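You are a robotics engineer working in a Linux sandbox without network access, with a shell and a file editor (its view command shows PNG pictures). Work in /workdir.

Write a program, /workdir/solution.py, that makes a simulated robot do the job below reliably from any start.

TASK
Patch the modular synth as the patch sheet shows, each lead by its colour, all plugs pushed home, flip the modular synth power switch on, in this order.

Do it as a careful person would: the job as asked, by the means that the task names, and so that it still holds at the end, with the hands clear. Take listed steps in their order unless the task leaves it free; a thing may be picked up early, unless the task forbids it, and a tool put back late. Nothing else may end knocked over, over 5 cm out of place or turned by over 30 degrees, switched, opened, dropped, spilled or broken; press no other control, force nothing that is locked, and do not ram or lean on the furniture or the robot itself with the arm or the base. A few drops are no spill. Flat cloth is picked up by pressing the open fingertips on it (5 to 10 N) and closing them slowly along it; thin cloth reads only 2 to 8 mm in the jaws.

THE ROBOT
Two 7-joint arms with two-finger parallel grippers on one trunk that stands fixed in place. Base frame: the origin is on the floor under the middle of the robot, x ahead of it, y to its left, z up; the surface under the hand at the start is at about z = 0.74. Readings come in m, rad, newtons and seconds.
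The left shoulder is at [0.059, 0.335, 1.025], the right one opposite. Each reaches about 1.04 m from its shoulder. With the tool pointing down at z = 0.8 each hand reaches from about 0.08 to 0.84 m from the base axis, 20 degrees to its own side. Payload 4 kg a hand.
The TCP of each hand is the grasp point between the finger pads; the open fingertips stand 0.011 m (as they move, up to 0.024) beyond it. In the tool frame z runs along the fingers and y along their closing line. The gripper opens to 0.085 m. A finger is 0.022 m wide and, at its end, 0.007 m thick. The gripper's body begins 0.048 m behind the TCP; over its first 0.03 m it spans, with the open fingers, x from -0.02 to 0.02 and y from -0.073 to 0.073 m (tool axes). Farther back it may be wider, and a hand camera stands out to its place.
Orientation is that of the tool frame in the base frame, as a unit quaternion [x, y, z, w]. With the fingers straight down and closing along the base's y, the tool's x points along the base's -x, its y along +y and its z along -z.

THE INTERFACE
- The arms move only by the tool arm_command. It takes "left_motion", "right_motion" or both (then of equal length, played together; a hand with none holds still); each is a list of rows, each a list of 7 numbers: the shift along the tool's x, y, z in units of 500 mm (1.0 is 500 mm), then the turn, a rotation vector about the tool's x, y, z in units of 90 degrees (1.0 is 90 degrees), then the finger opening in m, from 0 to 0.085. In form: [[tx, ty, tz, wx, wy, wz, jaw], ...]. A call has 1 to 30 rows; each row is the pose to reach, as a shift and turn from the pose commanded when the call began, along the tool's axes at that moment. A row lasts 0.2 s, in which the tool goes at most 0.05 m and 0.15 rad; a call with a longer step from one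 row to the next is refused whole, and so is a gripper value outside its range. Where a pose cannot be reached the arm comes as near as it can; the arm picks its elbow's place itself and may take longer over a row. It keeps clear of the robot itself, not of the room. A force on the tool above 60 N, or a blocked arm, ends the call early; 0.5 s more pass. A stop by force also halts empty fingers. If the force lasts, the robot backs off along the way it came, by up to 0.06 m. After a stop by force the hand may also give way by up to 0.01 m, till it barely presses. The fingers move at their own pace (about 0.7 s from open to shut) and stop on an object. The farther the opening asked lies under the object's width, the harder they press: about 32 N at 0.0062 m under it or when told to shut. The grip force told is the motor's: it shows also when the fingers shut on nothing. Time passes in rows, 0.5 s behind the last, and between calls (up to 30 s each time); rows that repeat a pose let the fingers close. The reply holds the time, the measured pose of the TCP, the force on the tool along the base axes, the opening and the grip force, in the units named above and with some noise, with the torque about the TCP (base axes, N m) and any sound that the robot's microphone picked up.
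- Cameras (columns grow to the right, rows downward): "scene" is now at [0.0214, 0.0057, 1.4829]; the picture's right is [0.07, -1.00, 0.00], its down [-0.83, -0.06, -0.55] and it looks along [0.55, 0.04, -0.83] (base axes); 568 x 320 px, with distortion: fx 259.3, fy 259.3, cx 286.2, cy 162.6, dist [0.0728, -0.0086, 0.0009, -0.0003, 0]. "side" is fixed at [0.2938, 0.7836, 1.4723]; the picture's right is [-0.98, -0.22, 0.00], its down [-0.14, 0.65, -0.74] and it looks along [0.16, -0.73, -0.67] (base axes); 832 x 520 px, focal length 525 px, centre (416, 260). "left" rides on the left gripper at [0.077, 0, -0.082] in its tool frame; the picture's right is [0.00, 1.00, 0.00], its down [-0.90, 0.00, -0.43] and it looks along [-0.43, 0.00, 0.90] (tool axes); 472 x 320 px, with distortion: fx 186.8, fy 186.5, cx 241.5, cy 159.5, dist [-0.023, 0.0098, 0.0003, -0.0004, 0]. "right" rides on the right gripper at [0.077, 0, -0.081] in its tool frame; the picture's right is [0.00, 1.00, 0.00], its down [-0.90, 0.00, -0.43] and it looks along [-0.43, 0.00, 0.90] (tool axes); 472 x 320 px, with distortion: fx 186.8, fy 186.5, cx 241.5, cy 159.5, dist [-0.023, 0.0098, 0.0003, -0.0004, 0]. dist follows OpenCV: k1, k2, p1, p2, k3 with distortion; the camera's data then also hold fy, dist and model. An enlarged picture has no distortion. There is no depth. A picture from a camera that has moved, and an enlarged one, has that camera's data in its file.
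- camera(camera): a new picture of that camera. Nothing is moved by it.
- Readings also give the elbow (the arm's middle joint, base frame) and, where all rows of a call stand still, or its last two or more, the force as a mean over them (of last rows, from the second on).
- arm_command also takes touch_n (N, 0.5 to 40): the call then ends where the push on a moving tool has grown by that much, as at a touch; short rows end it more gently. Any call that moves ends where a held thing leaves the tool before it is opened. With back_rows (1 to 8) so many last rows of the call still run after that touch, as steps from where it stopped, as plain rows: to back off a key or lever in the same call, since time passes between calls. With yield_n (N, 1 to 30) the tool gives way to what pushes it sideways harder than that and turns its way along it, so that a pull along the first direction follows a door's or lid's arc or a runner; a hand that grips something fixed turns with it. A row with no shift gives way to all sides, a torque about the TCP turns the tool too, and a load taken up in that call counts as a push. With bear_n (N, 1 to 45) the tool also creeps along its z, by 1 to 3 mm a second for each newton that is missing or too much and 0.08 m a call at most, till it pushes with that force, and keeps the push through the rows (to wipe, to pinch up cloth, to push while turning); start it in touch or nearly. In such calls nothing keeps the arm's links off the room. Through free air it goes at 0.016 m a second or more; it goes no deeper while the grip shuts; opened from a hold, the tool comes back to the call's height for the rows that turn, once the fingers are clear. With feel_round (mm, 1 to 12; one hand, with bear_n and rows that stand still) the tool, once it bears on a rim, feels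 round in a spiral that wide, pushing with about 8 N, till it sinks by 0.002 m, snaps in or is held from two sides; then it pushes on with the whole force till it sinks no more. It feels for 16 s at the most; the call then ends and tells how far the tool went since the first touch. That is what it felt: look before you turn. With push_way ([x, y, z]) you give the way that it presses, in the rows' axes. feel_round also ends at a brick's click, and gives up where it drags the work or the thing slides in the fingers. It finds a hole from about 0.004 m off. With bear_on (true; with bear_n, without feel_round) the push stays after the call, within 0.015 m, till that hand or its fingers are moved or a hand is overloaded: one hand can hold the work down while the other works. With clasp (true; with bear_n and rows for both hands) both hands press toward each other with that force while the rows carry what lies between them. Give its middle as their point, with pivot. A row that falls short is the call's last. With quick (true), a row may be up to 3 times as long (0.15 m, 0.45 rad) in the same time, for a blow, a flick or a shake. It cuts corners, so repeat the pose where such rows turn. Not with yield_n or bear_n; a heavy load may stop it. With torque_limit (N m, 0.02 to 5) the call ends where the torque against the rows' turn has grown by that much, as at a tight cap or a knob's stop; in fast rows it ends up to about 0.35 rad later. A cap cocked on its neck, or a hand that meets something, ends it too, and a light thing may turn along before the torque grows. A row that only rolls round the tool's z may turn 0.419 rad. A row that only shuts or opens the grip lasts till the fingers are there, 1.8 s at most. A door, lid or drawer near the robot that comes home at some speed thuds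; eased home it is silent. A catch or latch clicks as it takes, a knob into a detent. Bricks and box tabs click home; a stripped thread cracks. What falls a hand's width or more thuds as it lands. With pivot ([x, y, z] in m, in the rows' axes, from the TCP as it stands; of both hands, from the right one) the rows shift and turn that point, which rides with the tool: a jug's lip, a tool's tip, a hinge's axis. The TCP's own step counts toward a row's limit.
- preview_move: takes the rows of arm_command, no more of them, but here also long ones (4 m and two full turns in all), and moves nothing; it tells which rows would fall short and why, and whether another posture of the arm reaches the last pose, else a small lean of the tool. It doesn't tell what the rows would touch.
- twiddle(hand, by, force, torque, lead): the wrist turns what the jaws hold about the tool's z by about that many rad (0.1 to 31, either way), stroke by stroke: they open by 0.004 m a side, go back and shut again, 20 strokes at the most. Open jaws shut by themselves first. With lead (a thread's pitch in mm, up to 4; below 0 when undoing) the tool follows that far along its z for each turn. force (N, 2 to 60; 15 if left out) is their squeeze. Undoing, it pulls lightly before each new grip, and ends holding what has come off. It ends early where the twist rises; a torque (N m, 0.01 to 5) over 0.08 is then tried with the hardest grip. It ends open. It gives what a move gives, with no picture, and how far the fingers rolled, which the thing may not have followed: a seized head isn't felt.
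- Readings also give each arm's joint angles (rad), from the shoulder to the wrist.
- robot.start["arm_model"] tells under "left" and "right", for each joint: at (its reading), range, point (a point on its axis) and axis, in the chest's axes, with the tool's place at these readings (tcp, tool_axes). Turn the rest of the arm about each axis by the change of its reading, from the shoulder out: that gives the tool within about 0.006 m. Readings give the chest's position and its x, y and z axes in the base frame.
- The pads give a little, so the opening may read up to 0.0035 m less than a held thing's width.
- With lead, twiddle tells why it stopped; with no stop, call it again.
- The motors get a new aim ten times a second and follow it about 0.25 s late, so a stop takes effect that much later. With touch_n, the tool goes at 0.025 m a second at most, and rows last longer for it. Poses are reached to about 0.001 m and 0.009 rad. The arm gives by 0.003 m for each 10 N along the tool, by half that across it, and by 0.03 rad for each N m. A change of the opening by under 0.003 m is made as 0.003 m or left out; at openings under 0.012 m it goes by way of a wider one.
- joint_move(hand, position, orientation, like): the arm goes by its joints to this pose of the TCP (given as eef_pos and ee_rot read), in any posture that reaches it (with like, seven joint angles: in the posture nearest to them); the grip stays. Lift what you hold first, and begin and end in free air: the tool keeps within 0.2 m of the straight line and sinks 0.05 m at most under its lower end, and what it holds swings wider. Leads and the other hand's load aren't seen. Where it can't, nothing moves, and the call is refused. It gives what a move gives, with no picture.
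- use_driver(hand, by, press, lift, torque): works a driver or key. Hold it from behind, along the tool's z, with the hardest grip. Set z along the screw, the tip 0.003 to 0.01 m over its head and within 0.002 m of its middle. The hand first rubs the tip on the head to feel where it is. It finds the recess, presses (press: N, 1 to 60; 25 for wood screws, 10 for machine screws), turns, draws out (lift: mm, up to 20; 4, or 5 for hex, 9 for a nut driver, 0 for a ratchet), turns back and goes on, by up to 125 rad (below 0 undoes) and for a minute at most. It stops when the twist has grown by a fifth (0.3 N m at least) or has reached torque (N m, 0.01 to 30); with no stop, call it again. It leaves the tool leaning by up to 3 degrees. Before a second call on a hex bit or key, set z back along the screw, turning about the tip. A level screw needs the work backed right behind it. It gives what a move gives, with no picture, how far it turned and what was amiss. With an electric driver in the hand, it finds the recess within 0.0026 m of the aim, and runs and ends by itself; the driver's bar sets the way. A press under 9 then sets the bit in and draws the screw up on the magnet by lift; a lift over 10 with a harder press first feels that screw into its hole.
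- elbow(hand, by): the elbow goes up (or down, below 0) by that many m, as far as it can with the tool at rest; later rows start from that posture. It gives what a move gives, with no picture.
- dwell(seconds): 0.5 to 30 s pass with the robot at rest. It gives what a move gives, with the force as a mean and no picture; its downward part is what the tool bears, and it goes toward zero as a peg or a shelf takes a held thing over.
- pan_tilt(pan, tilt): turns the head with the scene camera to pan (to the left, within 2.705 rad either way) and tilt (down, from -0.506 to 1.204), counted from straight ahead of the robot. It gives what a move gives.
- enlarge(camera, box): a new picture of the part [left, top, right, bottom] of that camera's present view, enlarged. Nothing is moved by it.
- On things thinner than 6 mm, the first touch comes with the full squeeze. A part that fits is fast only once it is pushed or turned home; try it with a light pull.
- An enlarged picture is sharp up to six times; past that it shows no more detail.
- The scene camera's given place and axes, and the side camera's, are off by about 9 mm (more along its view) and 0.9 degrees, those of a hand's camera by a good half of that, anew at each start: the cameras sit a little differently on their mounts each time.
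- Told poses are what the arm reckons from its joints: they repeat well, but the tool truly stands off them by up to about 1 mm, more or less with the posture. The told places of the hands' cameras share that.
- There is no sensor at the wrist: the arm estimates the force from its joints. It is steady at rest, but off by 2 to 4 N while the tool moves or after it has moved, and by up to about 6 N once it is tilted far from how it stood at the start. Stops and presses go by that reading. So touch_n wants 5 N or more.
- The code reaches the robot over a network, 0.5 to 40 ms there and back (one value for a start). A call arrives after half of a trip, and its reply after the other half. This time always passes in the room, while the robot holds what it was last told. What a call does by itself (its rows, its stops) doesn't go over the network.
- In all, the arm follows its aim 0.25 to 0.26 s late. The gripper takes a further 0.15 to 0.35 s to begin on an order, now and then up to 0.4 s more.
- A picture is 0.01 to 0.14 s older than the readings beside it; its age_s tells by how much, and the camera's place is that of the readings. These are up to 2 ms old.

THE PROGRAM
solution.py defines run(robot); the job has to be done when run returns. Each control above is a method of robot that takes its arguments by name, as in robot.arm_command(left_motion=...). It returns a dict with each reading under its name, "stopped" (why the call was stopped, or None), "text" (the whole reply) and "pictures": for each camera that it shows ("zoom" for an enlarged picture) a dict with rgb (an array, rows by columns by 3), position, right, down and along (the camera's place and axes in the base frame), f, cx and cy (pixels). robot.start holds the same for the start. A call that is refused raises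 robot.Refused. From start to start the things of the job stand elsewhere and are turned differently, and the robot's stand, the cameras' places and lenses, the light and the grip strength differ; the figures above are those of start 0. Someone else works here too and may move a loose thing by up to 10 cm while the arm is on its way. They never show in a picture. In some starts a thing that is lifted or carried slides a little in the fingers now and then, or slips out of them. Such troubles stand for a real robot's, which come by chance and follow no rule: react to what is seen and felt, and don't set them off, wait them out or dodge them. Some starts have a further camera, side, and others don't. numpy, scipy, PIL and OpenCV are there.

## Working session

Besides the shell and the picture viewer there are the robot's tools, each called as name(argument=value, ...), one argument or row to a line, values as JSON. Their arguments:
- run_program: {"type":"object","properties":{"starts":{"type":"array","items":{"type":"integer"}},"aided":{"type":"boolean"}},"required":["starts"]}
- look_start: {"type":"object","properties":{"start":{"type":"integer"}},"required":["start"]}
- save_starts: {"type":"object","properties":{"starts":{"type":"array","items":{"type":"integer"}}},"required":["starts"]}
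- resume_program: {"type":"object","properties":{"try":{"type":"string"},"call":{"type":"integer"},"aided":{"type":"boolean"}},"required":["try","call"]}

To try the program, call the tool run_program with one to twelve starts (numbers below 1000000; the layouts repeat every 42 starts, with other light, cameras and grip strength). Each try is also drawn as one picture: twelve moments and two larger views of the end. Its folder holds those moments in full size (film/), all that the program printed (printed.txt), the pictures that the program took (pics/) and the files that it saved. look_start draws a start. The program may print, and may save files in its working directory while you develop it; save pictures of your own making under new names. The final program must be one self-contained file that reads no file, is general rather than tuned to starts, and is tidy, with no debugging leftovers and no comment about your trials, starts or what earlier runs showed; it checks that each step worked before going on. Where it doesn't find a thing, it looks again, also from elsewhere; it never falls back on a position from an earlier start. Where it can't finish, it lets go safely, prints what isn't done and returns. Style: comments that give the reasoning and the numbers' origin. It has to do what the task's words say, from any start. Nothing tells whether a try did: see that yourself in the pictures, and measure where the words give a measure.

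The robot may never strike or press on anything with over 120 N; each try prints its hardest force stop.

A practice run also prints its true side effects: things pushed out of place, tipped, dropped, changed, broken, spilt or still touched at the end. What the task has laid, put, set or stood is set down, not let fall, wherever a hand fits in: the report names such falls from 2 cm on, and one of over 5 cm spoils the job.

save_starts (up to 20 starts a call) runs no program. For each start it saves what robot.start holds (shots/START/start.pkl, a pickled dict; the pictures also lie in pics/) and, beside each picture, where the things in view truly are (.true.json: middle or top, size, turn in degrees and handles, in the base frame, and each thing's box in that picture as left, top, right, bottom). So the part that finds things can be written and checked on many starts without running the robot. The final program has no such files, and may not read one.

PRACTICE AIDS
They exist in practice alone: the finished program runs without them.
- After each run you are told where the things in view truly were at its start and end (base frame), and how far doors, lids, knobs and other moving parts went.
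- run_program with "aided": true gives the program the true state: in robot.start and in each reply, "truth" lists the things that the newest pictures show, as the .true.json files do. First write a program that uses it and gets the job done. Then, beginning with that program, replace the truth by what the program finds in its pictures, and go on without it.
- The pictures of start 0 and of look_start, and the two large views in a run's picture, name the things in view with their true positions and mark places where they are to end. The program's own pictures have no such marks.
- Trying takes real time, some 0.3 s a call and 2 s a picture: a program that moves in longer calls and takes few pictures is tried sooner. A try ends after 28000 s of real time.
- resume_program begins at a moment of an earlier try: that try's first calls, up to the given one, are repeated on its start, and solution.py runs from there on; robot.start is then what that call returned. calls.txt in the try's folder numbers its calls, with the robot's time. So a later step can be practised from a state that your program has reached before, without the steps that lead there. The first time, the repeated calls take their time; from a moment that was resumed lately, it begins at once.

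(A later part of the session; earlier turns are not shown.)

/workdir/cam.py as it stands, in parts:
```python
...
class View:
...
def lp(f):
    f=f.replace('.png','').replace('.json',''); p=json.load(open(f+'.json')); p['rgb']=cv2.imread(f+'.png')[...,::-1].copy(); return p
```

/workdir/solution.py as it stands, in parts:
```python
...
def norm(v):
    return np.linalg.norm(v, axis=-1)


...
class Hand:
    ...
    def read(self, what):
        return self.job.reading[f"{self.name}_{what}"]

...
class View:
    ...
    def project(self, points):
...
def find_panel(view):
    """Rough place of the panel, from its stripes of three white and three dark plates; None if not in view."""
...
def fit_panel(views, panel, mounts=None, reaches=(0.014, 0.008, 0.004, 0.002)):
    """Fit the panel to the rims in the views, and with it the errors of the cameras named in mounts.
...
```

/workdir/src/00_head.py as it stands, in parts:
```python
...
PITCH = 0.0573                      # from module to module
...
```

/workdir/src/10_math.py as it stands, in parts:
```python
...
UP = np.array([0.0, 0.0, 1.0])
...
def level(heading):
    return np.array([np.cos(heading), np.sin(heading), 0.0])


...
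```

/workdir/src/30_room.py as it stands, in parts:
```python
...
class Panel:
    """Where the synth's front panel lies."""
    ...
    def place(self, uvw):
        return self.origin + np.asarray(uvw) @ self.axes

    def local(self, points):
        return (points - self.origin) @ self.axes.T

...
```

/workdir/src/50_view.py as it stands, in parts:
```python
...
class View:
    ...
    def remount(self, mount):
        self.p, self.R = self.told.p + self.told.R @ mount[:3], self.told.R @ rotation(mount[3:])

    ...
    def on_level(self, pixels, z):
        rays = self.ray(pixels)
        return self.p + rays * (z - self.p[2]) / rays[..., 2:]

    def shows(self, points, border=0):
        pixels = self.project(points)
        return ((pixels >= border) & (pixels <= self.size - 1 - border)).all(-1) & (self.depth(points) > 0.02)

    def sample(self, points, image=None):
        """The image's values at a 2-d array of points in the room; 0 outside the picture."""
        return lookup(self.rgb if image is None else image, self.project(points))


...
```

```bash
cd /workdir && cat src/50_view.py x_job.py; cat cam.py mt.py
```

```text
# ---------------------------------------------------------------- pictures

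class View:
    """A picture with its camera. mount is the error of that camera's told pose (shift and turn, own axes)."""

    def __init__(self, picture, camera, mount):
        self.rgb, self.camera = np.ascontiguousarray(picture["rgb"]), camera
        self.told = Pose(np.array(picture["position"], float),
                         orthonormal(np.array([picture["right"], picture["down"], picture["along"]]).T))
        self.f = np.array([picture["f"], picture.get("fy", picture["f"])])
        self.middle = np.array([picture["cx"], picture["cy"]]) - 0.5     # array indices count pixel middles
        self.dist = np.array(picture.get("dist", np.zeros(5)), float)
        self.size = np.array(self.rgb.shape[1::-1])
        self.remount(mount)

    def remount(self, mount):
        self.p, self.R = self.told.p + self.told.R @ mount[:3], self.told.R @ rotation(mount[3:])

    def depth(self, points):
        return (points - self.p) @ self.R[:, 2]

    def project(self, points):
        local = (np.asarray(points) - self.p) @ self.R
        x, y = np.moveaxis(np.clip(local[..., :2] / np.maximum(local[..., 2:], 1e-6), -2, 2), -1, 0)
        k1, k2, p1, p2, k3 = self.dist
        r = x * x + y * y
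        g = 1 + r * (k1 + r * (k2 + r * k3))
        return self.middle + self.f * np.stack([x * g + 2 * p1 * x * y + p2 * (r + 2 * x * x),
                                                y * g + p1 * (r + 2 * y * y) + 2 * p2 * x * y], -1)

    def ray(self, pixels):
        pixels = np.asarray(pixels, float)
        flat = ((pixels - self.middle) / self.f).reshape(-1, 1, 2)
        flat = cv2.undistortPoints(flat, np.eye(3), self.dist).reshape(pixels.shape)
        return unit(np.concatenate([flat, np.ones_like(flat[..., :1])], -1) @ self.R.T)

    def on_level(self, pixels, z):
        rays = self.ray(pixels)
        return self.p + rays * (z - self.p[2]) / rays[..., 2:]

    def shows(self, points, border=0):
        pixels = self.project(points)
        return ((pixels >= border) & (pixels <= self.size - 1 - border)).all(-1) & (self.depth(points) > 0.02)

    def sample(self, points, image=None):
        """The image's values at a 2-d array of points in the room; 0 outside the picture."""
        return lookup(self.rgb if image is None else image, self.project(points))


def lookup(image, pixels, outside=0):
    pixels = pixels.astype(np.float32)
    return cv2.remap(image, pixels[..., 0], pixels[..., 1], cv2.INTER_LINEAR, borderValue=outside)


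def falling_edges(image, pixels, normals, reach):
    """Along each normal, within reach pixels, the place where the image falls most steeply, and that slope."""
    offsets = np.arange(-reach - 1, reach + 1.01, 0.25)
    tangents = normals[:, ::-1] * [1, -1]
    lines = pixels[:, None] + offsets[:, None] * normals[:, None]
    profile = np.mean([lookup(image, lines + k * tangents[:, None], np.nan) for k in (-1, 0, 1)], 0)
    slope = -4 * ndimage.gaussian_filter1d(profile, 3, axis=1, order=1, mode="nearest")
    slope[~np.isfinite(slope).all(1)] = 0
    row, best = np.arange(len(slope)), slope[:, 3:-3].argmax(1) + 3
    a, b, c = slope[row, best - 1], slope[row, best], slope[row, best + 1]
    found = offsets[best] + 0.125 * np.clip((a - c) / np.minimum(a - 2 * b + c, -1e-9), -1, 1)
    return pixels + found[:, None] * normals, np.where((b >= a) & (b >= c), b, 0)


def image_normals(view, points, tangents, outwards):
    pixels = view.project(points)
    along = unit(view.project(points + 0.001 * tangents) - pixels)
    normals = along[:, ::-1] * [1, -1]
    return pixels, normals * np.sign(((view.project(points + 0.001 * outwards) - pixels) * normals).sum(1))[:, None]


# ---------------------------------------------------------------- the panel

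def find_panel(view):
    """Rough place of the panel, from its stripes of three white and three dark plates; None if not in view."""
    step = 0.004
    grid = np.arange(-190, 190) * step
    bright = np.log(view.rgb.min(2) + np.float32(12))
    best, found = 0.55, None        # the white plates are over twice as bright as the dark ones
    for yaw in np.radians(np.arange(-45, 46, 2.5)):
        trial = Panel((0.55, 0, TABLE_Z + PANEL_HEIGHT), yaw)
        points = trial.place(np.stack(np.broadcast_arrays(grid, grid[90:-90, None], 0), -1))
        patch = cv2.blur(view.sample(points, bright), (11, 12))
        at = {(c, j): np.roll(patch, (-j, -round((c - 2) * PITCH / step)), (0, 1)) for c in range(6) for j in (-28, -14, 0, 14, 28)}
        score = sum(np.min([at[c, j] for c in (0, 2, 4)], 0) - np.max([at[c, j] for c in (1, 3, 5)], 0) for j in (-14, 0, 14)) / 3
        score += 0.05 * sum(at[c, j] - at[c, 2 * j] for c in (0, 2, 4) for j in (-14, 14))
        score[~view.shows(points, 8)] = 0
        if score.max() > best:
            best, found = score.max(), Panel(points[np.unravel_index(score.argmax(), score.shape)], yaw)
    return found


def plate_rims():
    """Points on the rims of the white plates and the way out of the plate there, in panel axes."""
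    rims = [((c * PITCH + s * PLATE[0], t * PLATE[1], 0), (s, 0, 0))
            for c in (-2, 0, 2) for s in (-1, 1) for t in np.linspace(-0.88, 0.88, 23)]
    rims += [((c * PITCH + t * PLATE[0], s * PLATE[1], 0), (0, s, 0))
             for c in (-2, 0, 2) for s in (-1, 1) for t in np.linspace(-0.75, 0.75, 9)]
    return np.array(rims).transpose(1, 0, 2)


def seen_rims(view, panel, reach):
    """The plates' rims as the view shows them, sought within reach (m): their points, pixels and normals."""
    local, outwards = plate_rims()
    keep = view.shows(panel.place(local), 3)
    local, outwards = local[keep], outwards[keep] @ panel.axes
    if not len(local):
        return local, np.zeros((0, 2)), np.zeros((0, 2))
    points = panel.place(local)
    pixels, normals = image_normals(view, points, np.cross(outwards, UP), outwards)
    reach = max(2.0, reach * view.f[0] / np.median(view.depth(points)))
    pixels, slope = falling_edges(view.rgb.min(2).astype(np.float32), pixels, normals, reach)
    keep = slope > max(4, 0.3 * np.percentile(slope, 80))
    return local[keep], pixels[keep], normals[keep]


def fit_panel(views, panel, mounts=None, reaches=(0.014, 0.008, 0.004, 0.002)):
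    """Fit the panel to the rims in the views, and with it the errors of the cameras named in mounts.
    Gives the panel, the mounts and the share of rim points in view that agree within a pixel."""
    names = list(mounts or ())
    x = np.concatenate([panel.origin, [panel.yaw], *(mounts[name] for name in names)])

    def unpack(x):
        fitted = dict(zip(names, x[4:].reshape(-1, 6)))
        for view in views:
            if view.camera in fitted:
                view.remount(fitted[view.camera])
        return Panel(x[:3], x[3]), fitted

    def misses(x):
        trial = unpack(x)[0]
        rims = [((view.project(trial.place(local)) - pixels) * normals).sum(1)
                for view, (local, pixels, normals) in zip(views, seen)]
        # Weak priors: the mounts are off by some 6 mm and 0.6 degrees, and the table's height is about as told.
        return np.concatenate([*rims, (x[4:].reshape(-1, 6) / np.repeat([0.012, 0.02], 3)).ravel(),
                               [(x[2] - TABLE_Z - PANEL_HEIGHT) / 0.02]])

    for reach in reaches:
        seen = [seen_rims(view, unpack(x)[0], reach) for view in views]
        x = least_squares(misses, x, loss="cauchy", f_scale=max(0.6, reach * 200), x_scale=0.001, max_nfev=25).x
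    panel, fitted = unpack(x)
    in_view = sum(view.shows(panel.place(plate_rims()[0]), 3).sum() for view in views)
    return panel, fitted, (abs(misses(x)[:sum(len(rims[0]) for rims in seen)]) < 1).sum() / max(in_view, 40)


SHEET=(.36,.27)
class Job:
    def __init__(self, robot):
        self.robot, self.reading, self.room = robot, robot.start, Room()
        self.hands = {name: Hand(self, name) for name in ("left", "right")}
        self.left, self.right = self.hands.values()
        self.left.other, self.right.other = self.right, self.left
        self.mounts = {name: np.zeros(6) for name in ("scene", "left", "right")}
        self.lenses = {name: View(robot.start["pictures"][name], name, np.zeros(6)) for name in self.mounts}
    def call(self, control, **arguments):
        self.reading = getattr(self.robot, control)(**arguments)
        return self.reading
    def look(self, camera):
        return View(self.robot.camera(camera=camera)["pictures"][camera], camera, self.mounts[camera])
    def zoom(self, wide, points):
        pixels = wide.project(points)
        half = np.maximum((pixels.max(0) - pixels.min(0)) / 2 / wide.size, 1 / 12).max().clip(max=0.5) * wide.size
        middle = np.clip((pixels.max(0) + pixels.min(0)) / 2, half, wide.size - half)
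        box = np.round(np.r_[middle - half, middle + half]).astype(int).tolist()
        return View(self.robot.enlarge(camera=wide.camera, box=box)["pictures"]["zoom"], wide.camera, self.mounts[wide.camera])
def facing(target,R,dist):
    return Pose(target-R@(np.array([.077,0,-.082])+dist*np.array([-.43,0,.903])),R)
def run(robot):
    import pickle,time
    t0=time.time()
    j=Job(robot); d=np.radians; data={}
    for h in j.hands.values(): h.fly([Pose(np.array([.36,.42*h.side,1.13]),attitude(d(20)*h.side,0))])
    w=j.look('scene'); P=find_panel(w); j.room.panel=P
    j.room.sheet=(P.place([0,.2,-.06]),np.array([P.axes[0],unit(UP+.3*P.axes[1]),unit(.3*UP-P.axes[1])]))
    data['wide']=w
    data['panel']=j.zoom(w,P.place([[-.17,-.1,0],[.17,.1,0]]))
    data['sheet']=j.zoom(w,P.place([[-.25,.2,-.06],[.3,.2,-.06],[-.25,.45,.22],[.3,.45,.22]]))
    data['tiles']=[j.zoom(w,P.place([[u,v,-.06],[u+.42,v,-.06]])) for u in(-.5,-.16,.22) for v in(-.13,.16)]
    data['cal']=[]
    for h in j.hands.values():
        s=h.side
        for (u,v,head,tilt,dist) in [(-.09,0,45,0,.24),(.06,0,0,-18,.26),(.0,0,-45,10,.22),(-.08,0,-15,38,.22),(.08,-.02,20,25,.2)]:
            try: h.fly([facing(P.place([u*s,v,0]),attitude(d(head)*s,d(tilt)),dist)])
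            except Trouble as e: print(e); continue
            data['cal'].append(j.look(h.name))
        for (u,v) in [(.05-.36*s,-.13),(.05-.36*s,.14)]:
            try: h.fly([facing(P.place([u,v,-.06]),attitude(d(10)*s,d(-10)),.3)])
            except Trouble as e: print(e); continue
            v_=j.look(h.name); data['tiles'].append(j.zoom(v_,P.place([[u-.12,v,-.06],[u+.12,v,-.06]])))
        h.fly([Pose(np.array([.36,.42*h.side,1.13]),attitude(d(20)*h.side,0))])
    P2,m,ok=fit_panel(data['cal'],P,{k:np.zeros(6) for k in('left','right')})
    print(P.origin.round(3),P2.origin.round(4),round(P2.yaw,4),{k:(v*1e3).round(1).tolist() for k,v in m.items()},round(ok,2),round(time.time()-t0))
import numpy as np,cv2,pickle
from scipy.spatial.transform import Rotation as Rot
class View:
    def __init__(s,p):
        s.rgb=p['rgb']; s.c=np.array(p['position'],float)
        s.R=Rot.from_matrix(np.array([p['right'],p['down'],p['along']]).T).as_matrix()
        s.f=np.array([p['f'],p.get('fy',p['f'])]); s.k=np.array([p['cx'],p['cy']]); s.dist=np.array(p.get('dist',[0]*5),float)
        s.p=p
    def proj(s,X,c=None,R=None):
        c=s.c if c is None else c; R=s.R if R is None else R
        q=(np.asarray(X)-c)@R; x=q[...,0]/q[...,2]; y=q[...,1]/q[...,2]
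        k1,k2,p1,p2,k3=s.dist; r=x*x+y*y; g=1+r*(k1+r*(k2+r*k3))
        return np.stack([x*g+2*p1*x*y+p2*(r+2*x*x),y*g+p1*(r+2*y*y)+2*p2*x*y],-1)*s.f+s.k-.5
    def ray(s,uv):
        uv=np.asarray(uv,float); K=np.array([[s.f[0],0,s.k[0]-.5],[0,s.f[1],s.k[1]-.5],[0,0,1]])
        n=cv2.undistortPoints(uv.reshape(-1,1,2),K,s.dist).reshape(uv.shape)
        d=np.concatenate([n,np.ones(n.shape[:-1]+(1,))],-1)@s.R.T
        return d/np.linalg.norm(d,axis=-1,keepdims=True)
    def onz(s,uv,z):
        d=s.ray(uv); return s.c+d*((z-s.c[2])/d[...,2])[...,None]
    def sample(s,X,img=None):
        uv=s.proj(X).astype(np.float32)
        return cv2.remap(s.rgb if img is None else img,uv[...,0],uv[...,1],cv2.INTER_LINEAR)
def lv(f): return View(pickle.load(open(f,'rb')))
import json
def lp(f):
    f=f.replace('.png','').replace('.json',''); p=json.load(open(f+'.json')); p['rgb']=cv2.imread(f+'.png')[...,::-1].copy(); return p
import sys,cv2,numpy as np,os
# montage: mt.py out cols scale files...
out,cols,sc=sys.argv[1],int(sys.argv[2]),float(sys.argv[3])
ims=[]
for f in sys.argv[4:]:
    i=cv2.imread(f)
    if i is None: continue
    i=cv2.resize(i,None,fx=sc,fy=sc,interpolation=cv2.INTER_AREA if sc<1 else cv2.INTER_CUBIC)
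    cv2.putText(i,os.path.basename(f)[:-4],(3,14),0,.45,(0,255,255),1); ims.append(i)
H=max(i.shape[0] for i in ims);W=max(i.shape[1] for i in ims)
rows=(len(ims)+cols-1)//cols
o=np.zeros((rows*H,cols*W,3),np.uint8)
for k,i in enumerate(ims): o[k//cols*H:k//cols*H+i.shape[0],k%cols*W:k%cols*W+i.shape[1]]=i
cv2.imwrite(out,o)
```

```bash
cd /workdir && ls runs; ls runs/013_start19/pics | grep png | tr '\n' ' '; cat runs/013_start19/printed.txt; cat runs/013_start25/printed.txt; nproc; free -g; python mt.py v/a.png 4 0.8 $(ls runs/013_start19/pics/*.png | grep -v 000_ | head -24)
```

```text
004_start0
005_start0
006_start0
007_start0
008_start0
009_start0
010_start0
011_start0
012_start0
012_start9
013_start11
013_start18
013_start19
013_start20
013_start25
013_start28
013_start34
000_left.png 000_right.png 000_scene.png 000_side.png 004_scene.png 005_zoom.png 006_zoom.png 007_zoom.png 008_zoom.png 009_zoom.png 010_zoom.png 011_zoom.png 012_zoom.png 014_left.png 017_left.png 019_left.png 025_left.png 029_left.png 034_left.png 035_zoom.png 037_left.png 038_zoom.png 042_right.png 045_right.png 049_right.png 054_right.png 058_right.png 059_zoom.png 061_right.png 062_zoom.png the right hand has no clear way
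[ 0.39  -0.064  0.802] [ 0.3975 -0.0705  0.7996] 0.0379 {'left': [5.6, -0.3, -4.2, 13.4, -5.9, -12.5], 'right': [3.0, -3.0, -4.3, 2.4, 9.1, -27.0]} 0.29 73
the left hand has no clear way
the right hand has no clear way
[0.518 0.047 0.802] [0.533  0.0457 0.8033] 0.0103 {'left': [-2.9, 16.5, 2.7, 14.1, 28.9, -53.6], 'right': [-3.4, 16.5, 22.4, 1.9, 37.9, -46.2]} 0.42 78
2
               total        used        free      shared  buff/cache   available
Mem:               3           0           3           0           0           3
Swap:              0           0           0
```

View /workdir/v/a.png

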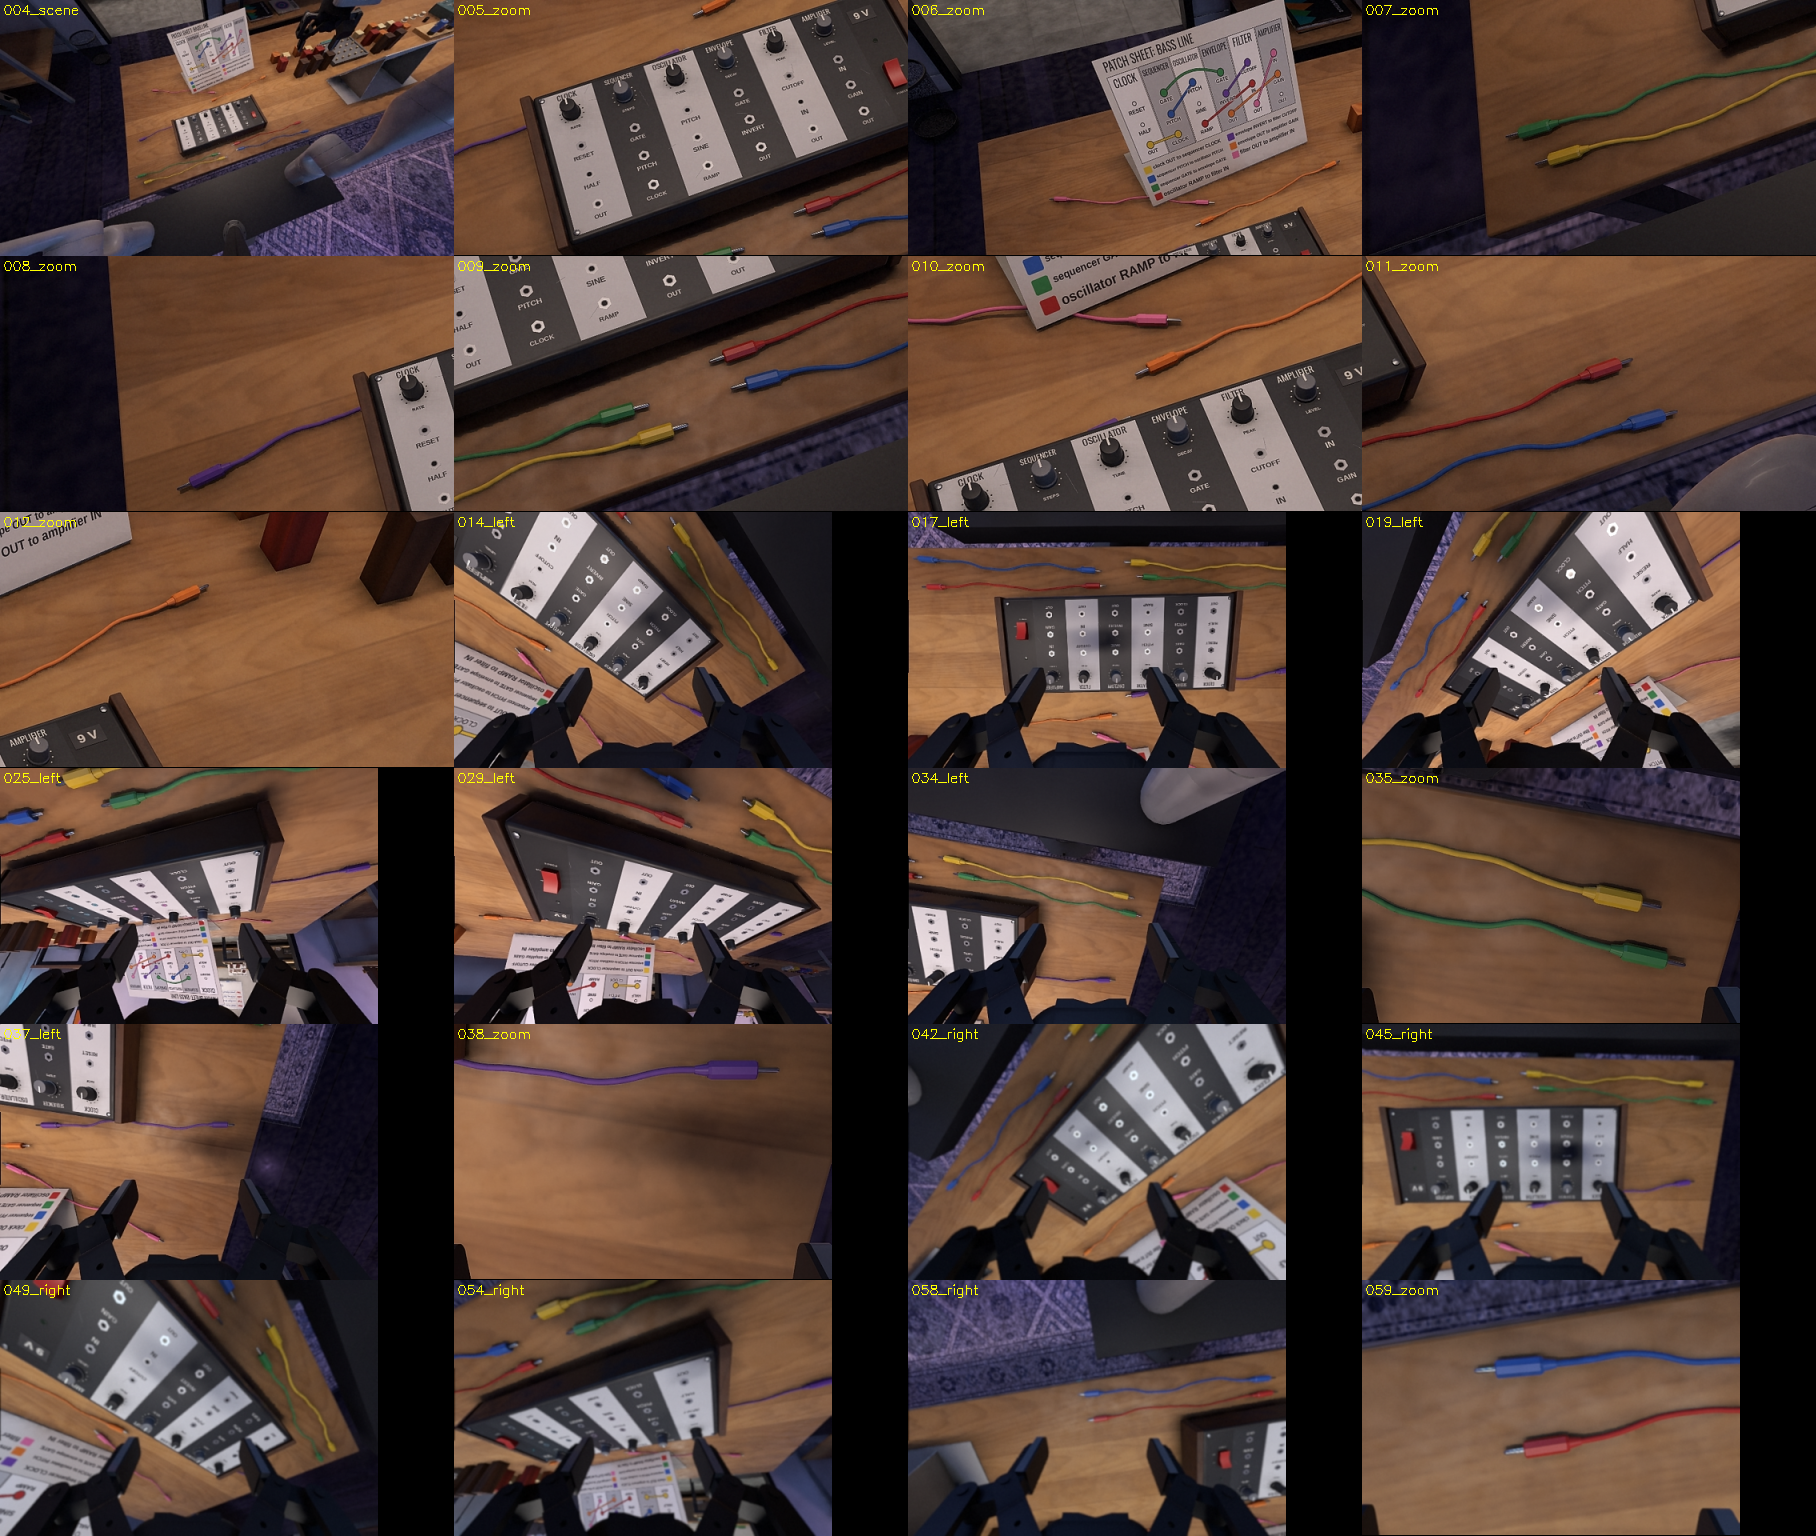

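```bash
cd /workdir && cat > build.sh <<'E'
#!/bin/sh
# build.sh [extra files]: concatenates src/ (and extras) into solution.py
cd /workdir && cat src/[0-9]*.py "$@" > solution.py && python -m py_compile solution.py
E
chmod +x build.sh
cat > dev.py <<'E'
import glob,json,pickle,sys,os,time
for _f in sorted(glob.glob('/workdir/src/[0-9]*.py')): exec(compile(open(_f).read(),_f,'exec'))
from cam import lp
np.set_printoptions(precision=4,suppress=True,linewidth=150)
def pics(run): return sorted(glob.glob(f'/workdir/runs/{run}/pics/*.png'))
def load(run):
    """all views of a run as (name, View); zooms get the camera of the nearest wide view"""
    out=[];last={}
    for f in pics(run):
        n=os.path.basename(f)[:-4]; cam=n.split('_')[1]; p=lp(f)
        if cam=='zoom':
            cam=p.get('camera') or min(last,key=lambda c:np.linalg.norm(np.array(last[c])-p['position']))
        else: last[cam]=p['position']
        out.append((n,View(p,cam,np.zeros(6))))
    return out
def draw(view,pts,col=(0,255,0),img=None,sc=1,r=1):
    img=cv2.resize(view.rgb[...,::-1],None,fx=sc,fy=sc,interpolation=cv2.INTER_CUBIC) if img is None else img
    for p in np.reshape(view.project(pts),(-1,2)):
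        if np.all(np.abs(p)<5000): cv2.circle(img,tuple(np.round(((p+.5)*sc-.5)*16).astype(int).tolist()),r*16,col,-1,cv2.LINE_AA,4)
    return img
def tile(ims,cols,out):
    H=max(i.shape[0] for i in ims);W=max(i.shape[1] for i in ims); rows=(len(ims)+cols-1)//cols
    o=np.zeros((rows*H,cols*W,3),np.uint8)
    for k,i in enumerate(ims): o[k//cols*H:k//cols*H+i.shape[0],k%cols*W:k%cols*W+i.shape[1]]=i
    cv2.imwrite(out,o)
E
cat runs/013_start19/pics/035_zoom.json; echo; cat runs/013_start19/pics/034_left.json; echo
cat > t5.py <<'E'
from dev import *
for run in ['012_start0','012_start9']+[f'013_start{s}' for s in (11,18,19,20,25,28,34)]:
    V=load(run); V=[(n,v) for n,v in V if not n.startswith('000')]
    P=find_panel(V[0][1])
    cal=[v for k,(n,v) in enumerate(V) if n.split('_')[1] in('left','right') and not (k+1<len(V) and 'zoom' in V[k+1][0])]
    P1,_,ok1=fit_panel([V[1][1]],P,None,(.01,.004,.002))
    P2,m,ok=fit_panel(cal,P1,{k:np.zeros(6) for k in('left','right')},(.022,.014,.008,.004,.002))
    print(run,len(cal),P.origin,round(P.yaw,3),P1.origin,round(P1.yaw,3),round(ok1,2),P2.origin,round(P2.yaw,4),{k:(v*1e3).round(1).tolist() for k,v in m.items()},round(ok,2))
E
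python t5.py
```

```text
{"position": [0.1816, 0.233, 1.0301], "right": [-0.1751, 0.9846, -0.003], "down": [0.9477, 0.1694, 0.2703], "along": [0.2667, 0.0444, -0.9628], "f": 591.9, "cx": 242.1, "cy": 164.2, "age_s": 0.026}
{"position": [0.1816, 0.233, 1.0301], "right": [-0.175, 0.9846, -0.0031], "down": [0.9477, 0.1694, 0.2704], "along": [0.2668, 0.0443, -0.9627], "f": 186.8, "cx": 241.5, "cy": 159.5, "fy": 186.5, "dist": [-0.023, 0.0098, 0.0003, -0.0004, 0], "model": "radial", "age_s": 0.049}
012_start0 8 [ 0.5081 -0.0499  0.802 ] 0.044 [ 0.4923 -0.0462  0.8226] 0.031 0.99 [ 0.4994 -0.0469  0.7998] 0.0175 {'left': [-5.7, -3.3, -3.4, 4.3, 0.9, -9.9], 'right': [-3.1, -1.7, 7.9, 3.2, 1.9, -9.2]} 0.79
012_start9 7 [0.5057 0.1781 0.802 ] -0.044 [0.5052 0.181  0.803 ] -0.026 1.0 [0.5001 0.1874 0.8012] -0.0097 {'left': [2.9, 5.3, 11.7, 8.4, -2.1, -8.4], 'right': [-3.3, -1.9, 5.9, -3.1, -0.6, -1.6]} 0.9
013_start11 8 [0.466 0.012 0.802] 0.0 [0.4571 0.0148 0.818 ] 0.003 1.0 [0.4563 0.0178 0.8008] 0.005 {'left': [-3.5, 0.5, 5.6, -2.0, -12.7, -4.7], 'right': [3.7, 1.7, -2.4, 3.6, 6.3, -2.7]} 0.9
013_start18 7 [0.5559 0.1359 0.802 ] -0.044 [0.5542 0.1367 0.8065] -0.022 0.89 [0.5626 0.122  0.7995] -0.0139 {'left': [-1.8, -2.6, -1.1, -3.1, 1.3, -11.3], 'right': [2.4, -2.4, 9.8, -5.7, 0.8, -13.3]} 0.92
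013_start19 9 [ 0.39  -0.064  0.802] 0.0 [ 0.3841 -0.0607  0.8094] 0.016 0.95 [ 0.3984 -0.0372  0.8003] 0.0232 {'left': [4.1, -0.4, -5.2, 10.3, -3.0, 2.6], 'right': [3.0, -4.0, -6.0, -3.0, 6.2, -15.6]} 0.85
013_start20 8 [ 0.614 -0.06   0.802] 0.0 [ 0.6077 -0.0599  0.8152] 0.005 1.0 [ 0.6253 -0.0473  0.7994] 0.0145 {'left': [-6.3, -5.5, 4.2, 0.5, -2.2, -5.9], 'right': [3.3, -3.1, 9.6, 4.8, 0.9, -4.3]} 0.86
013_start25 8 [0.518 0.047 0.802] -0.087 [0.5066 0.045  0.8225] -0.06 0.66 [0.5167 0.0292 0.7996] -0.0425 {'left': [-0.8, -3.0, -2.9, 13.2, 6.9, -10.6], 'right': [1.8, -5.0, 11.4, -3.0, 9.7, -1.7]} 0.88
013_start28 9 [0.422 0.092 0.802] 0.0 [0.4146 0.0927 0.8083] -0.026 1.0 [0.4175 0.0864 0.7979] -0.0564 {'left': [-0.2, 1.7, 2.6, 3.5, -7.2, -2.2], 'right': [1.3, -3.4, 5.2, 1.1, -3.9, 8.9]} 0.8
013_start34 8 [0.4744 0.1034 0.802 ] -0.044 [0.4692 0.1013 0.8099] -0.029 0.84 [0.4663 0.0965 0.7998] -0.0166 {'left': [3.9, 0.3, 1.6, -6.1, -6.1, 10.0], 'right': [2.5, -6.8, 4.5, -1.3, -7.8, -9.2]} 0.87
```

```bash
cd /workdir; python mt.py v/a.png 3 1 $(for r in 012_start0 012_start9 013_start11 013_start18 013_start19 013_start20 013_start25 013_start28 013_start34; do ls runs/$r/pics/*zoom.png | sed -n 2p; done)
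```

```text
(no output)
```

View /workdir/v/a.png

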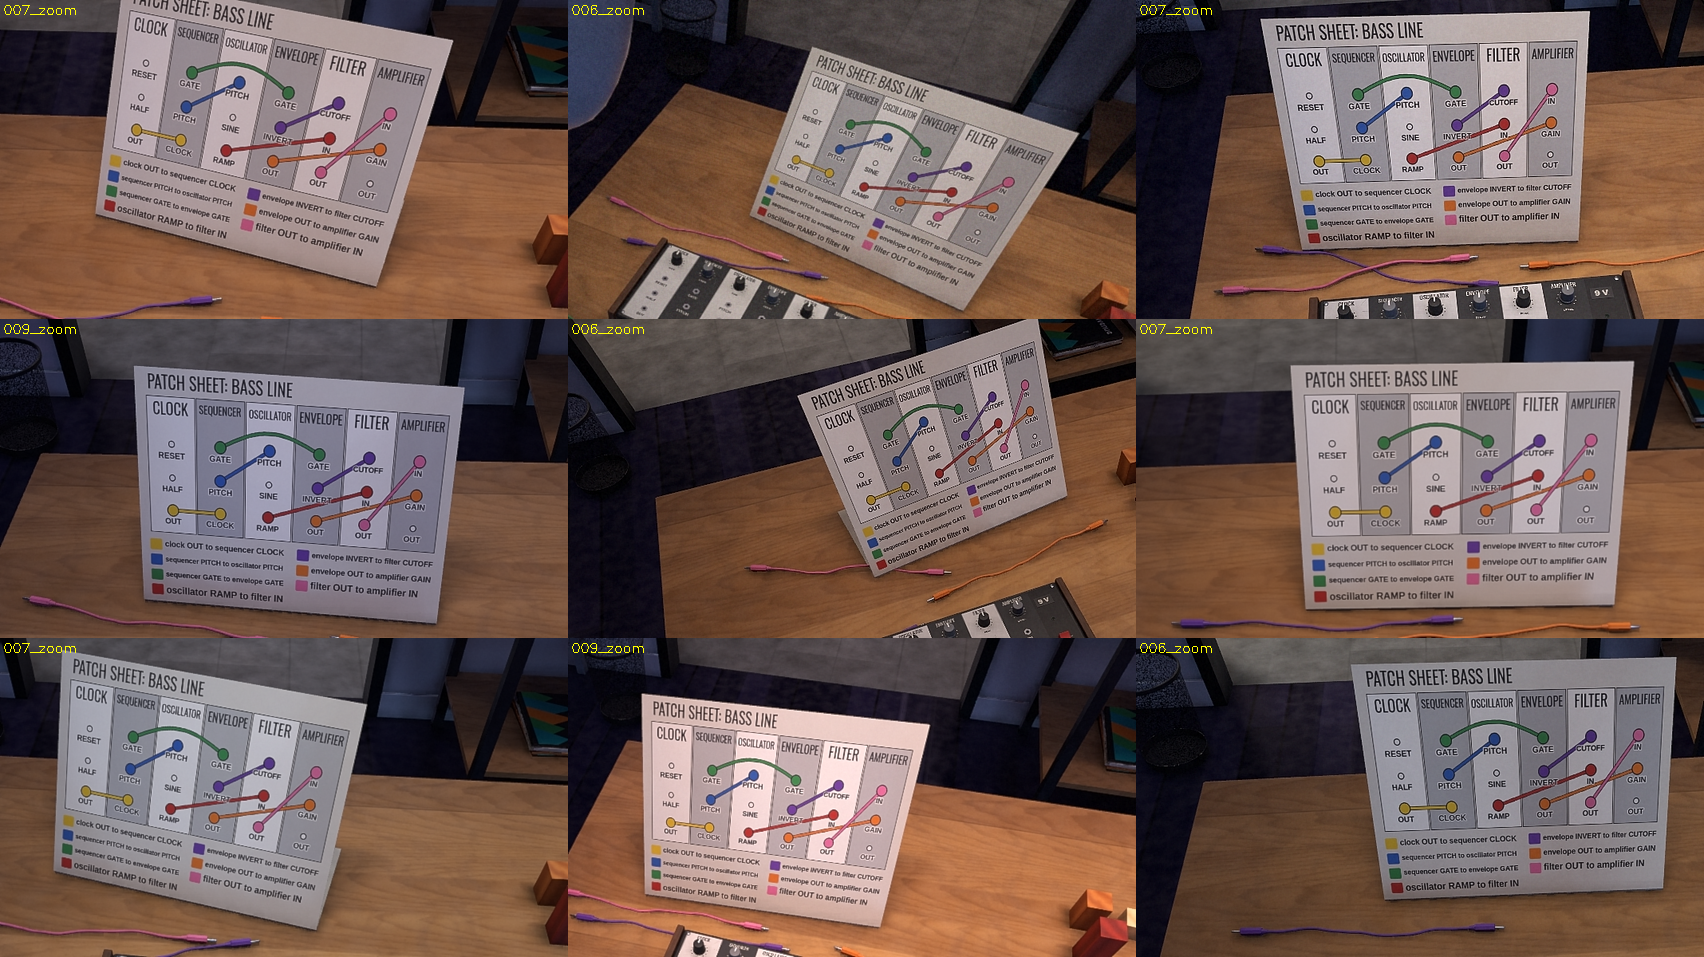

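```bash
cd /workdir && ls shots/19 shots/19/pics; python - <<'E'
import json
t=json.load(open('/workdir/shots/19/pics/000_scene.true.json'))
print(json.dumps(t)[:2500])
E
```

```text
shots/19:
pics
start.pkl

shots/19/pics:
000_left.json
000_left.png
000_left.true.json
000_right.json
000_right.png
000_right.true.json
000_scene.json
000_scene.png
000_scene.true.json
000_side.json
000_side.png
000_side.true.json
{"time_s": 0.0, "things": [{"name": "yellow patch lead", "centre": [0.243, 0.12, 0.743], "corners": [[0.249, 0.266, 0.746], [0.237, -0.025, 0.746], [0.237, -0.025, 0.746], [0.249, 0.266, 0.746]], "top_z": 0.746, "box": [193, 200, 271, 225]}, {"name": "yellow plug", "centre": [0.25, 0.294, 0.746], "size": [0.011, 0.011, 0.044], "yaw": -7.0, "tilt": 90, "foot_top_z": [0.74, 0.751], "box": [177, 224, 193, 230]}, {"name": "yellow plug", "centre": [0.236, -0.053, 0.746], "size": [0.011, 0.011, 0.044], "yaw": -7.0, "tilt": 90, "foot_top_z": [0.74, 0.751], "box": [271, 195, 285, 200]}, {"name": "blue patch lead", "centre": [0.239, -0.316, 0.743], "corners": [[0.229, -0.461, 0.746], [0.229, -0.461, 0.746], [0.249, -0.17, 0.746], [0.249, -0.17, 0.746]], "top_z": 0.746, "box": [307, 165, 376, 185]}, {"name": "blue plug", "centre": [0.251, -0.142, 0.746], "size": [0.011, 0.011, 0.044], "yaw": -8.0, "tilt": 90, "foot_top_z": [0.74, 0.751], "box": [294, 183, 307, 188]}, {"name": "blue plug", "centre": [0.227, -0.489, 0.746], "size": [0.011, 0.011, 0.044], "yaw": -8.0, "tilt": 90, "foot_top_z": [0.74, 0.751], "box": [376, 162, 388, 167]}, {"name": "green patch lead", "centre": [0.276, 0.145, 0.743], "corners": [[0.266, 0.0, 0.746], [0.266, 0.0, 0.746], [0.284, 0.291, 0.746], [0.284, 0.291, 0.746]], "top_z": 0.746, "box": [184, 194, 263, 218]}, {"name": "green plug", "centre": [0.286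, 0.319, 0.746], "size": [0.011, 0.011, 0.044], "yaw": -8.0, "tilt": 90, "foot_top_z": [0.74, 0.751], "box": [168, 216, 184, 222]}, {"name": "green plug", "centre": [0.264, -0.028, 0.746], "size": [0.011, 0.011, 0.044], "yaw": -7.0, "tilt": 90, "foot_top_z": [0.74, 0.751], "box": [263, 191, 276, 196]}, {"name": "red patch lead", "centre": [0.282, -0.307, 0.743], "corners": [[0.282, -0.161, 0.746], [0.282, -0.453, 0.746], [0.282, -0.453, 0.746], [0.282, -0.161, 0.746]], "top_z": 0.746, "box": [302, 155, 367, 178]}, {"name": "red plug", "centre": [0.282, -0.133, 0.746], "size": [0.011, 0.011, 0.044], "yaw": -4.0, "tilt": 90, "foot_top_z": [0.74, 0.751], "box": [289, 177, 302, 181]}, {"name": "red plug", "centre": [0.282, -0.481, 0.746], "size": [0.011, 0.011, 0.044], "yaw": -3.0, "tilt": 90, "foot_top_z": [0.74, 0.751], "box": [367, 151, 378, 155]}, {"name": "purple patch lead", "centre": [0.492, 0.126, 0.743], "corners": [[0.469, 0.27, 0.746], [0.518, -0.018, 0.746], [0.518, -0.018, 0.746], [0.469, 0.27, 0.746]], "top_z": 0.746, "box": [184, 157, 216, 171]}, {"name": "purple plug", "centre": [
```

```bash
cd /workdir && python - <<'E'
import json
t=json.load(open('/workdir/shots/19/pics/000_scene.true.json'))
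print([x['name'] for x in t['things']][14:], [k for k in t])
for s in (0,19,20):
  t=json.load(open(f'/workdir/shots/{s}/pics/000_scene.true.json'))
  for x in t['things']:
    if 'lead' not in x['name'] and 'plug' not in x['name']: print(s,x)
E
cat > t6.py <<'E'
from dev import *
from scipy.optimize import least_squares
# hand-picked corners (TL,TR,BR,BL) in the sheet zooms
C={'013_start18':[(134,47),(464,69),(437,304),(145,280)],'013_start20':[(155,46),(498,42),(478,289),(169,290)],'013_start34':[(215,27),(540,19),(527,250),(249,261)],'013_start28':[(74,56),(362,87),(313,288),(77,257)],'013_start11':[(125,19),(453,10),(442,241),(166,249)]}
for run,c in C.items():
    V=[(n,v) for n,v in load(run) if not n.startswith('000')]
    P=find_panel(V[0][1])
    cal=[v for k,(n,v) in enumerate(V) if n.split('_')[1] in('left','right') and not (k+1<len(V) and 'zoom' in V[k+1][0])]
    P2,m,ok=fit_panel(cal,P,{k:np.zeros(6) for k in('left','right')},(.022,.014,.008,.004,.002))
    P3,m,ok=fit_panel(cal+[V[1][1]],P2,dict(m,scene=np.zeros(6)),(.03,.014,.008,.004,.002))
    v=V[2][1]; v.remount(m['scene'])
    def cor(x):
        a=level(x[2]-np.pi/2); up=np.cos(x[3])*UP+np.sin(x[3])*level(x[2]); o=np.array([x[0],x[1],.742])
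        return np.array([o-a*x[4]/2+up*x[5],o+a*x[4]/2+up*x[5],o+a*x[4]/2,o-a*x[4]/2])
    r=least_squares(lambda x:(v.project(cor(x))-c).ravel(),[.8,0,0,.3,.36,.27])
    print(run,round(ok,2),m['scene']*1e3,r.x,abs(r.fun).max().round(1),P2.local(np.r_[r.x[:2],.74]))
    H=cv2.getPerspectiveTransform(np.float32(c),np.float32([(0,0),(800,0),(800,600),(0,600)]))
    if run=='013_start18': cv2.imwrite('v/a.png',cv2.warpPerspective(v.rgb[...,::-1],H,(800,600)))
E
python t6.py
```

```text
['purple plug', 'orange patch lead'] ['time_s', 'things']
013_start18 0.93 [  9.4969   3.4399   8.5852   8.4761   6.764  -10.8294] [ 0.7927  0.07   -0.0768  0.5153  0.4144  0.2963] 0.5 [ 0.0489  0.2308 -0.0595]
013_start20 0.88 [-6.3418 -4.2378 22.3672 -1.2573 -8.0144 -6.5906] [ 0.8516 -0.1045 -0.0441  0.5354  0.4153  0.2992] 0.8 [ 0.0605  0.2255 -0.0594]
013_start34 0.88 [ -4.5056   8.5518   3.7495   4.3915  12.6871 -13.7654] [ 0.7613 -0.0505 -0.0203  0.5214  0.4158  0.2969] 0.4 [ 0.1421  0.2974 -0.0598]
013_start28 0.82 [-1.154   3.8871 10.6907  1.7438  7.6733 27.7676] [0.6226 0.1302 0.0544 0.5278 0.4155 0.2961] 0.6 [-0.0553  0.2023 -0.0579]
013_start11 0.92 [-5.4488 14.0388 14.926   6.1524  3.2227 -2.0303] [ 0.6747  0.0037 -0.0595  0.5285  0.416   0.2985] 0.7 [ 0.0152  0.2184 -0.0608]
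```

View /workdir/v/a.png

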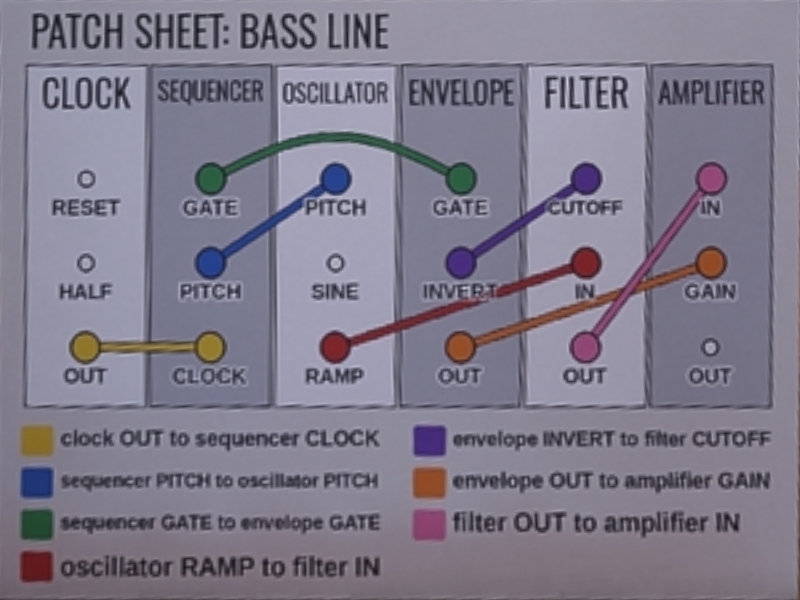

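```bash
cd /workdir && cat > t7.py <<'E'
from dev import *
import pickle
out={}
for run in ['012_start0','012_start9']+[f'013_start{s}' for s in (11,18,19,20,25,28,34)]:
    V=[(n,v) for n,v in load(run) if not n.startswith('000')]
    P=find_panel(V[0][1])
    cal=[v for k,(n,v) in enumerate(V) if n.split('_')[1] in('left','right') and not (k+1<len(V) and 'zoom' in V[k+1][0])]
    P2,m,ok=fit_panel(cal,P,{k:np.zeros(6) for k in('left','right')},(.022,.014,.008,.004,.002))
    P3,m,ok=fit_panel(cal+[V[1][1]],P2,dict(m,scene=np.zeros(6)),(.03,.014,.008,.004,.002))
    white={}
    for cam in m:
        pts=P3.place([[(c*PITCH+u,v,0) for u in(-.022,.022) for v in np.linspace(-.07,.07,15)] for c in(-2,0,2)])
        white[cam]=np.median(np.concatenate([v.sample(pts)[v.shows(pts,2)] for v in cal+[V[1][1]] if v.camera==cam]),0)
    print(run,round(ok,2),{k:v.astype(int).tolist() for k,v in white.items()})
    out[run]=(P3.origin,P3.yaw,m,white)
pickle.dump(out,open('cal.pkl','wb'))
ims=[]
for run,(o,y,m,white) in out.items():
    P=Panel(o,y); s=run.split('start')[1]
    V=[(n,v) for n,v in load(run) if not n.startswith('000')]
    im=np.zeros((300,400,3),np.uint8)
    for n,v in V:
        v.remount(m[v.camera])
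    for cam in('scene','left','right'):
      for n,v in V:
        if 'zoom' not in n or v.camera!=cam: continue
        c=np.log(v.rgb.reshape(-1,3)+4.)-np.log(white[cam]+4)
        a=(c[:,0]-c[:,1])/2**.5; b=(c[:,0]+c[:,1]-2*c[:,2])/6**.5
        pts=v.on_level(np.stack(np.meshgrid(np.arange(v.size[0]),np.arange(v.size[1])),-1).reshape(-1,2),.745); l=P.local(pts)
        k=(l[:,1]>-.2)&(l[:,1]<.2)&(l[:,0]>-.36)&(l[:,0]<.45)&(c.mean(1)>-1.4)
        x=(150+a[k]*150).astype(int).clip(0,399); yy=(170-b[k]*110).astype(int).clip(0,299)
        im[yy,x]=np.clip(v.rgb.reshape(-1,3)[k][:,::-1]*1.5,0,255)
    cv2.putText(im,run,(3,14),0,.45,(0,255,255),1); ims.append(im)
tile(ims,3,'v/a.png')
E
python t7.py
```

```text
012_start0 0.82 {'left': [219, 201, 201], 'right': [202, 185, 185], 'scene': [198, 181, 185]}
012_start9 0.91 {'left': [204, 190, 190], 'right': [191, 178, 176], 'scene': [180, 169, 164]}
013_start11 0.92 {'left': [196, 182, 186], 'right': [202, 190, 202], 'scene': [196, 184, 185]}
013_start18 0.93 {'left': [185, 175, 193], 'right': [173, 170, 188], 'scene': [157, 154, 174]}
013_start19 0.86 {'left': [214, 200, 204], 'right': [180, 180, 190], 'scene': [169, 153, 151]}
013_start20 0.88 {'left': [200, 172, 163], 'right': [248, 234, 232], 'scene': [190, 177, 173]}
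013_start25 0.9 {'left': [190, 184, 188], 'right': [187, 176, 175], 'scene': [185, 184, 193]}
013_start28 0.82 {'left': [230, 209, 207], 'right': [234, 210, 195], 'scene': [250, 220, 215]}
013_start34 0.88 {'left': [176, 170, 178], 'right': [182, 173, 182], 'scene': [152, 149, 154]}
```

View /workdir/v/a.png

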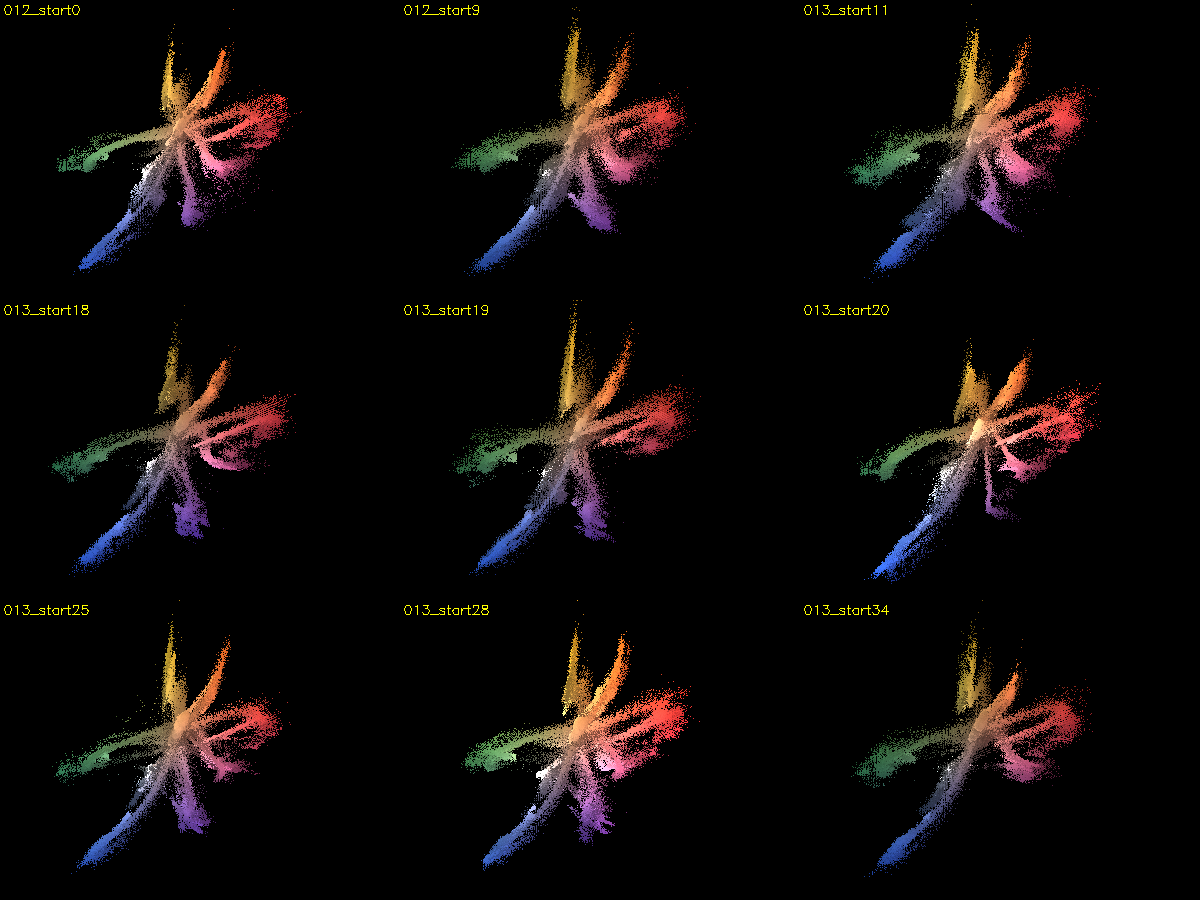

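```bash
cd /workdir && ls runs/007_start0/pics/*.png runs/008_start0/pics/*.png | xargs -n1 basename | tr '\n' ' '; python mt.py v/a.png 4 0.9 $(ls runs/007_start0/pics/*zoom.png | head -12)
```

```text
029_left.png 033_left.png 035_left.png 036_zoom.png 037_right.png 038_zoom.png 040_zoom.png 041_zoom.png 043_zoom.png 044_left.png 049_zoom.png 054_zoom.png 058_zoom.png 063_zoom.png 065_zoom.png 066_zoom.png 070_zoom.png 072_zoom.png 076_zoom.png 077_zoom.png 
```

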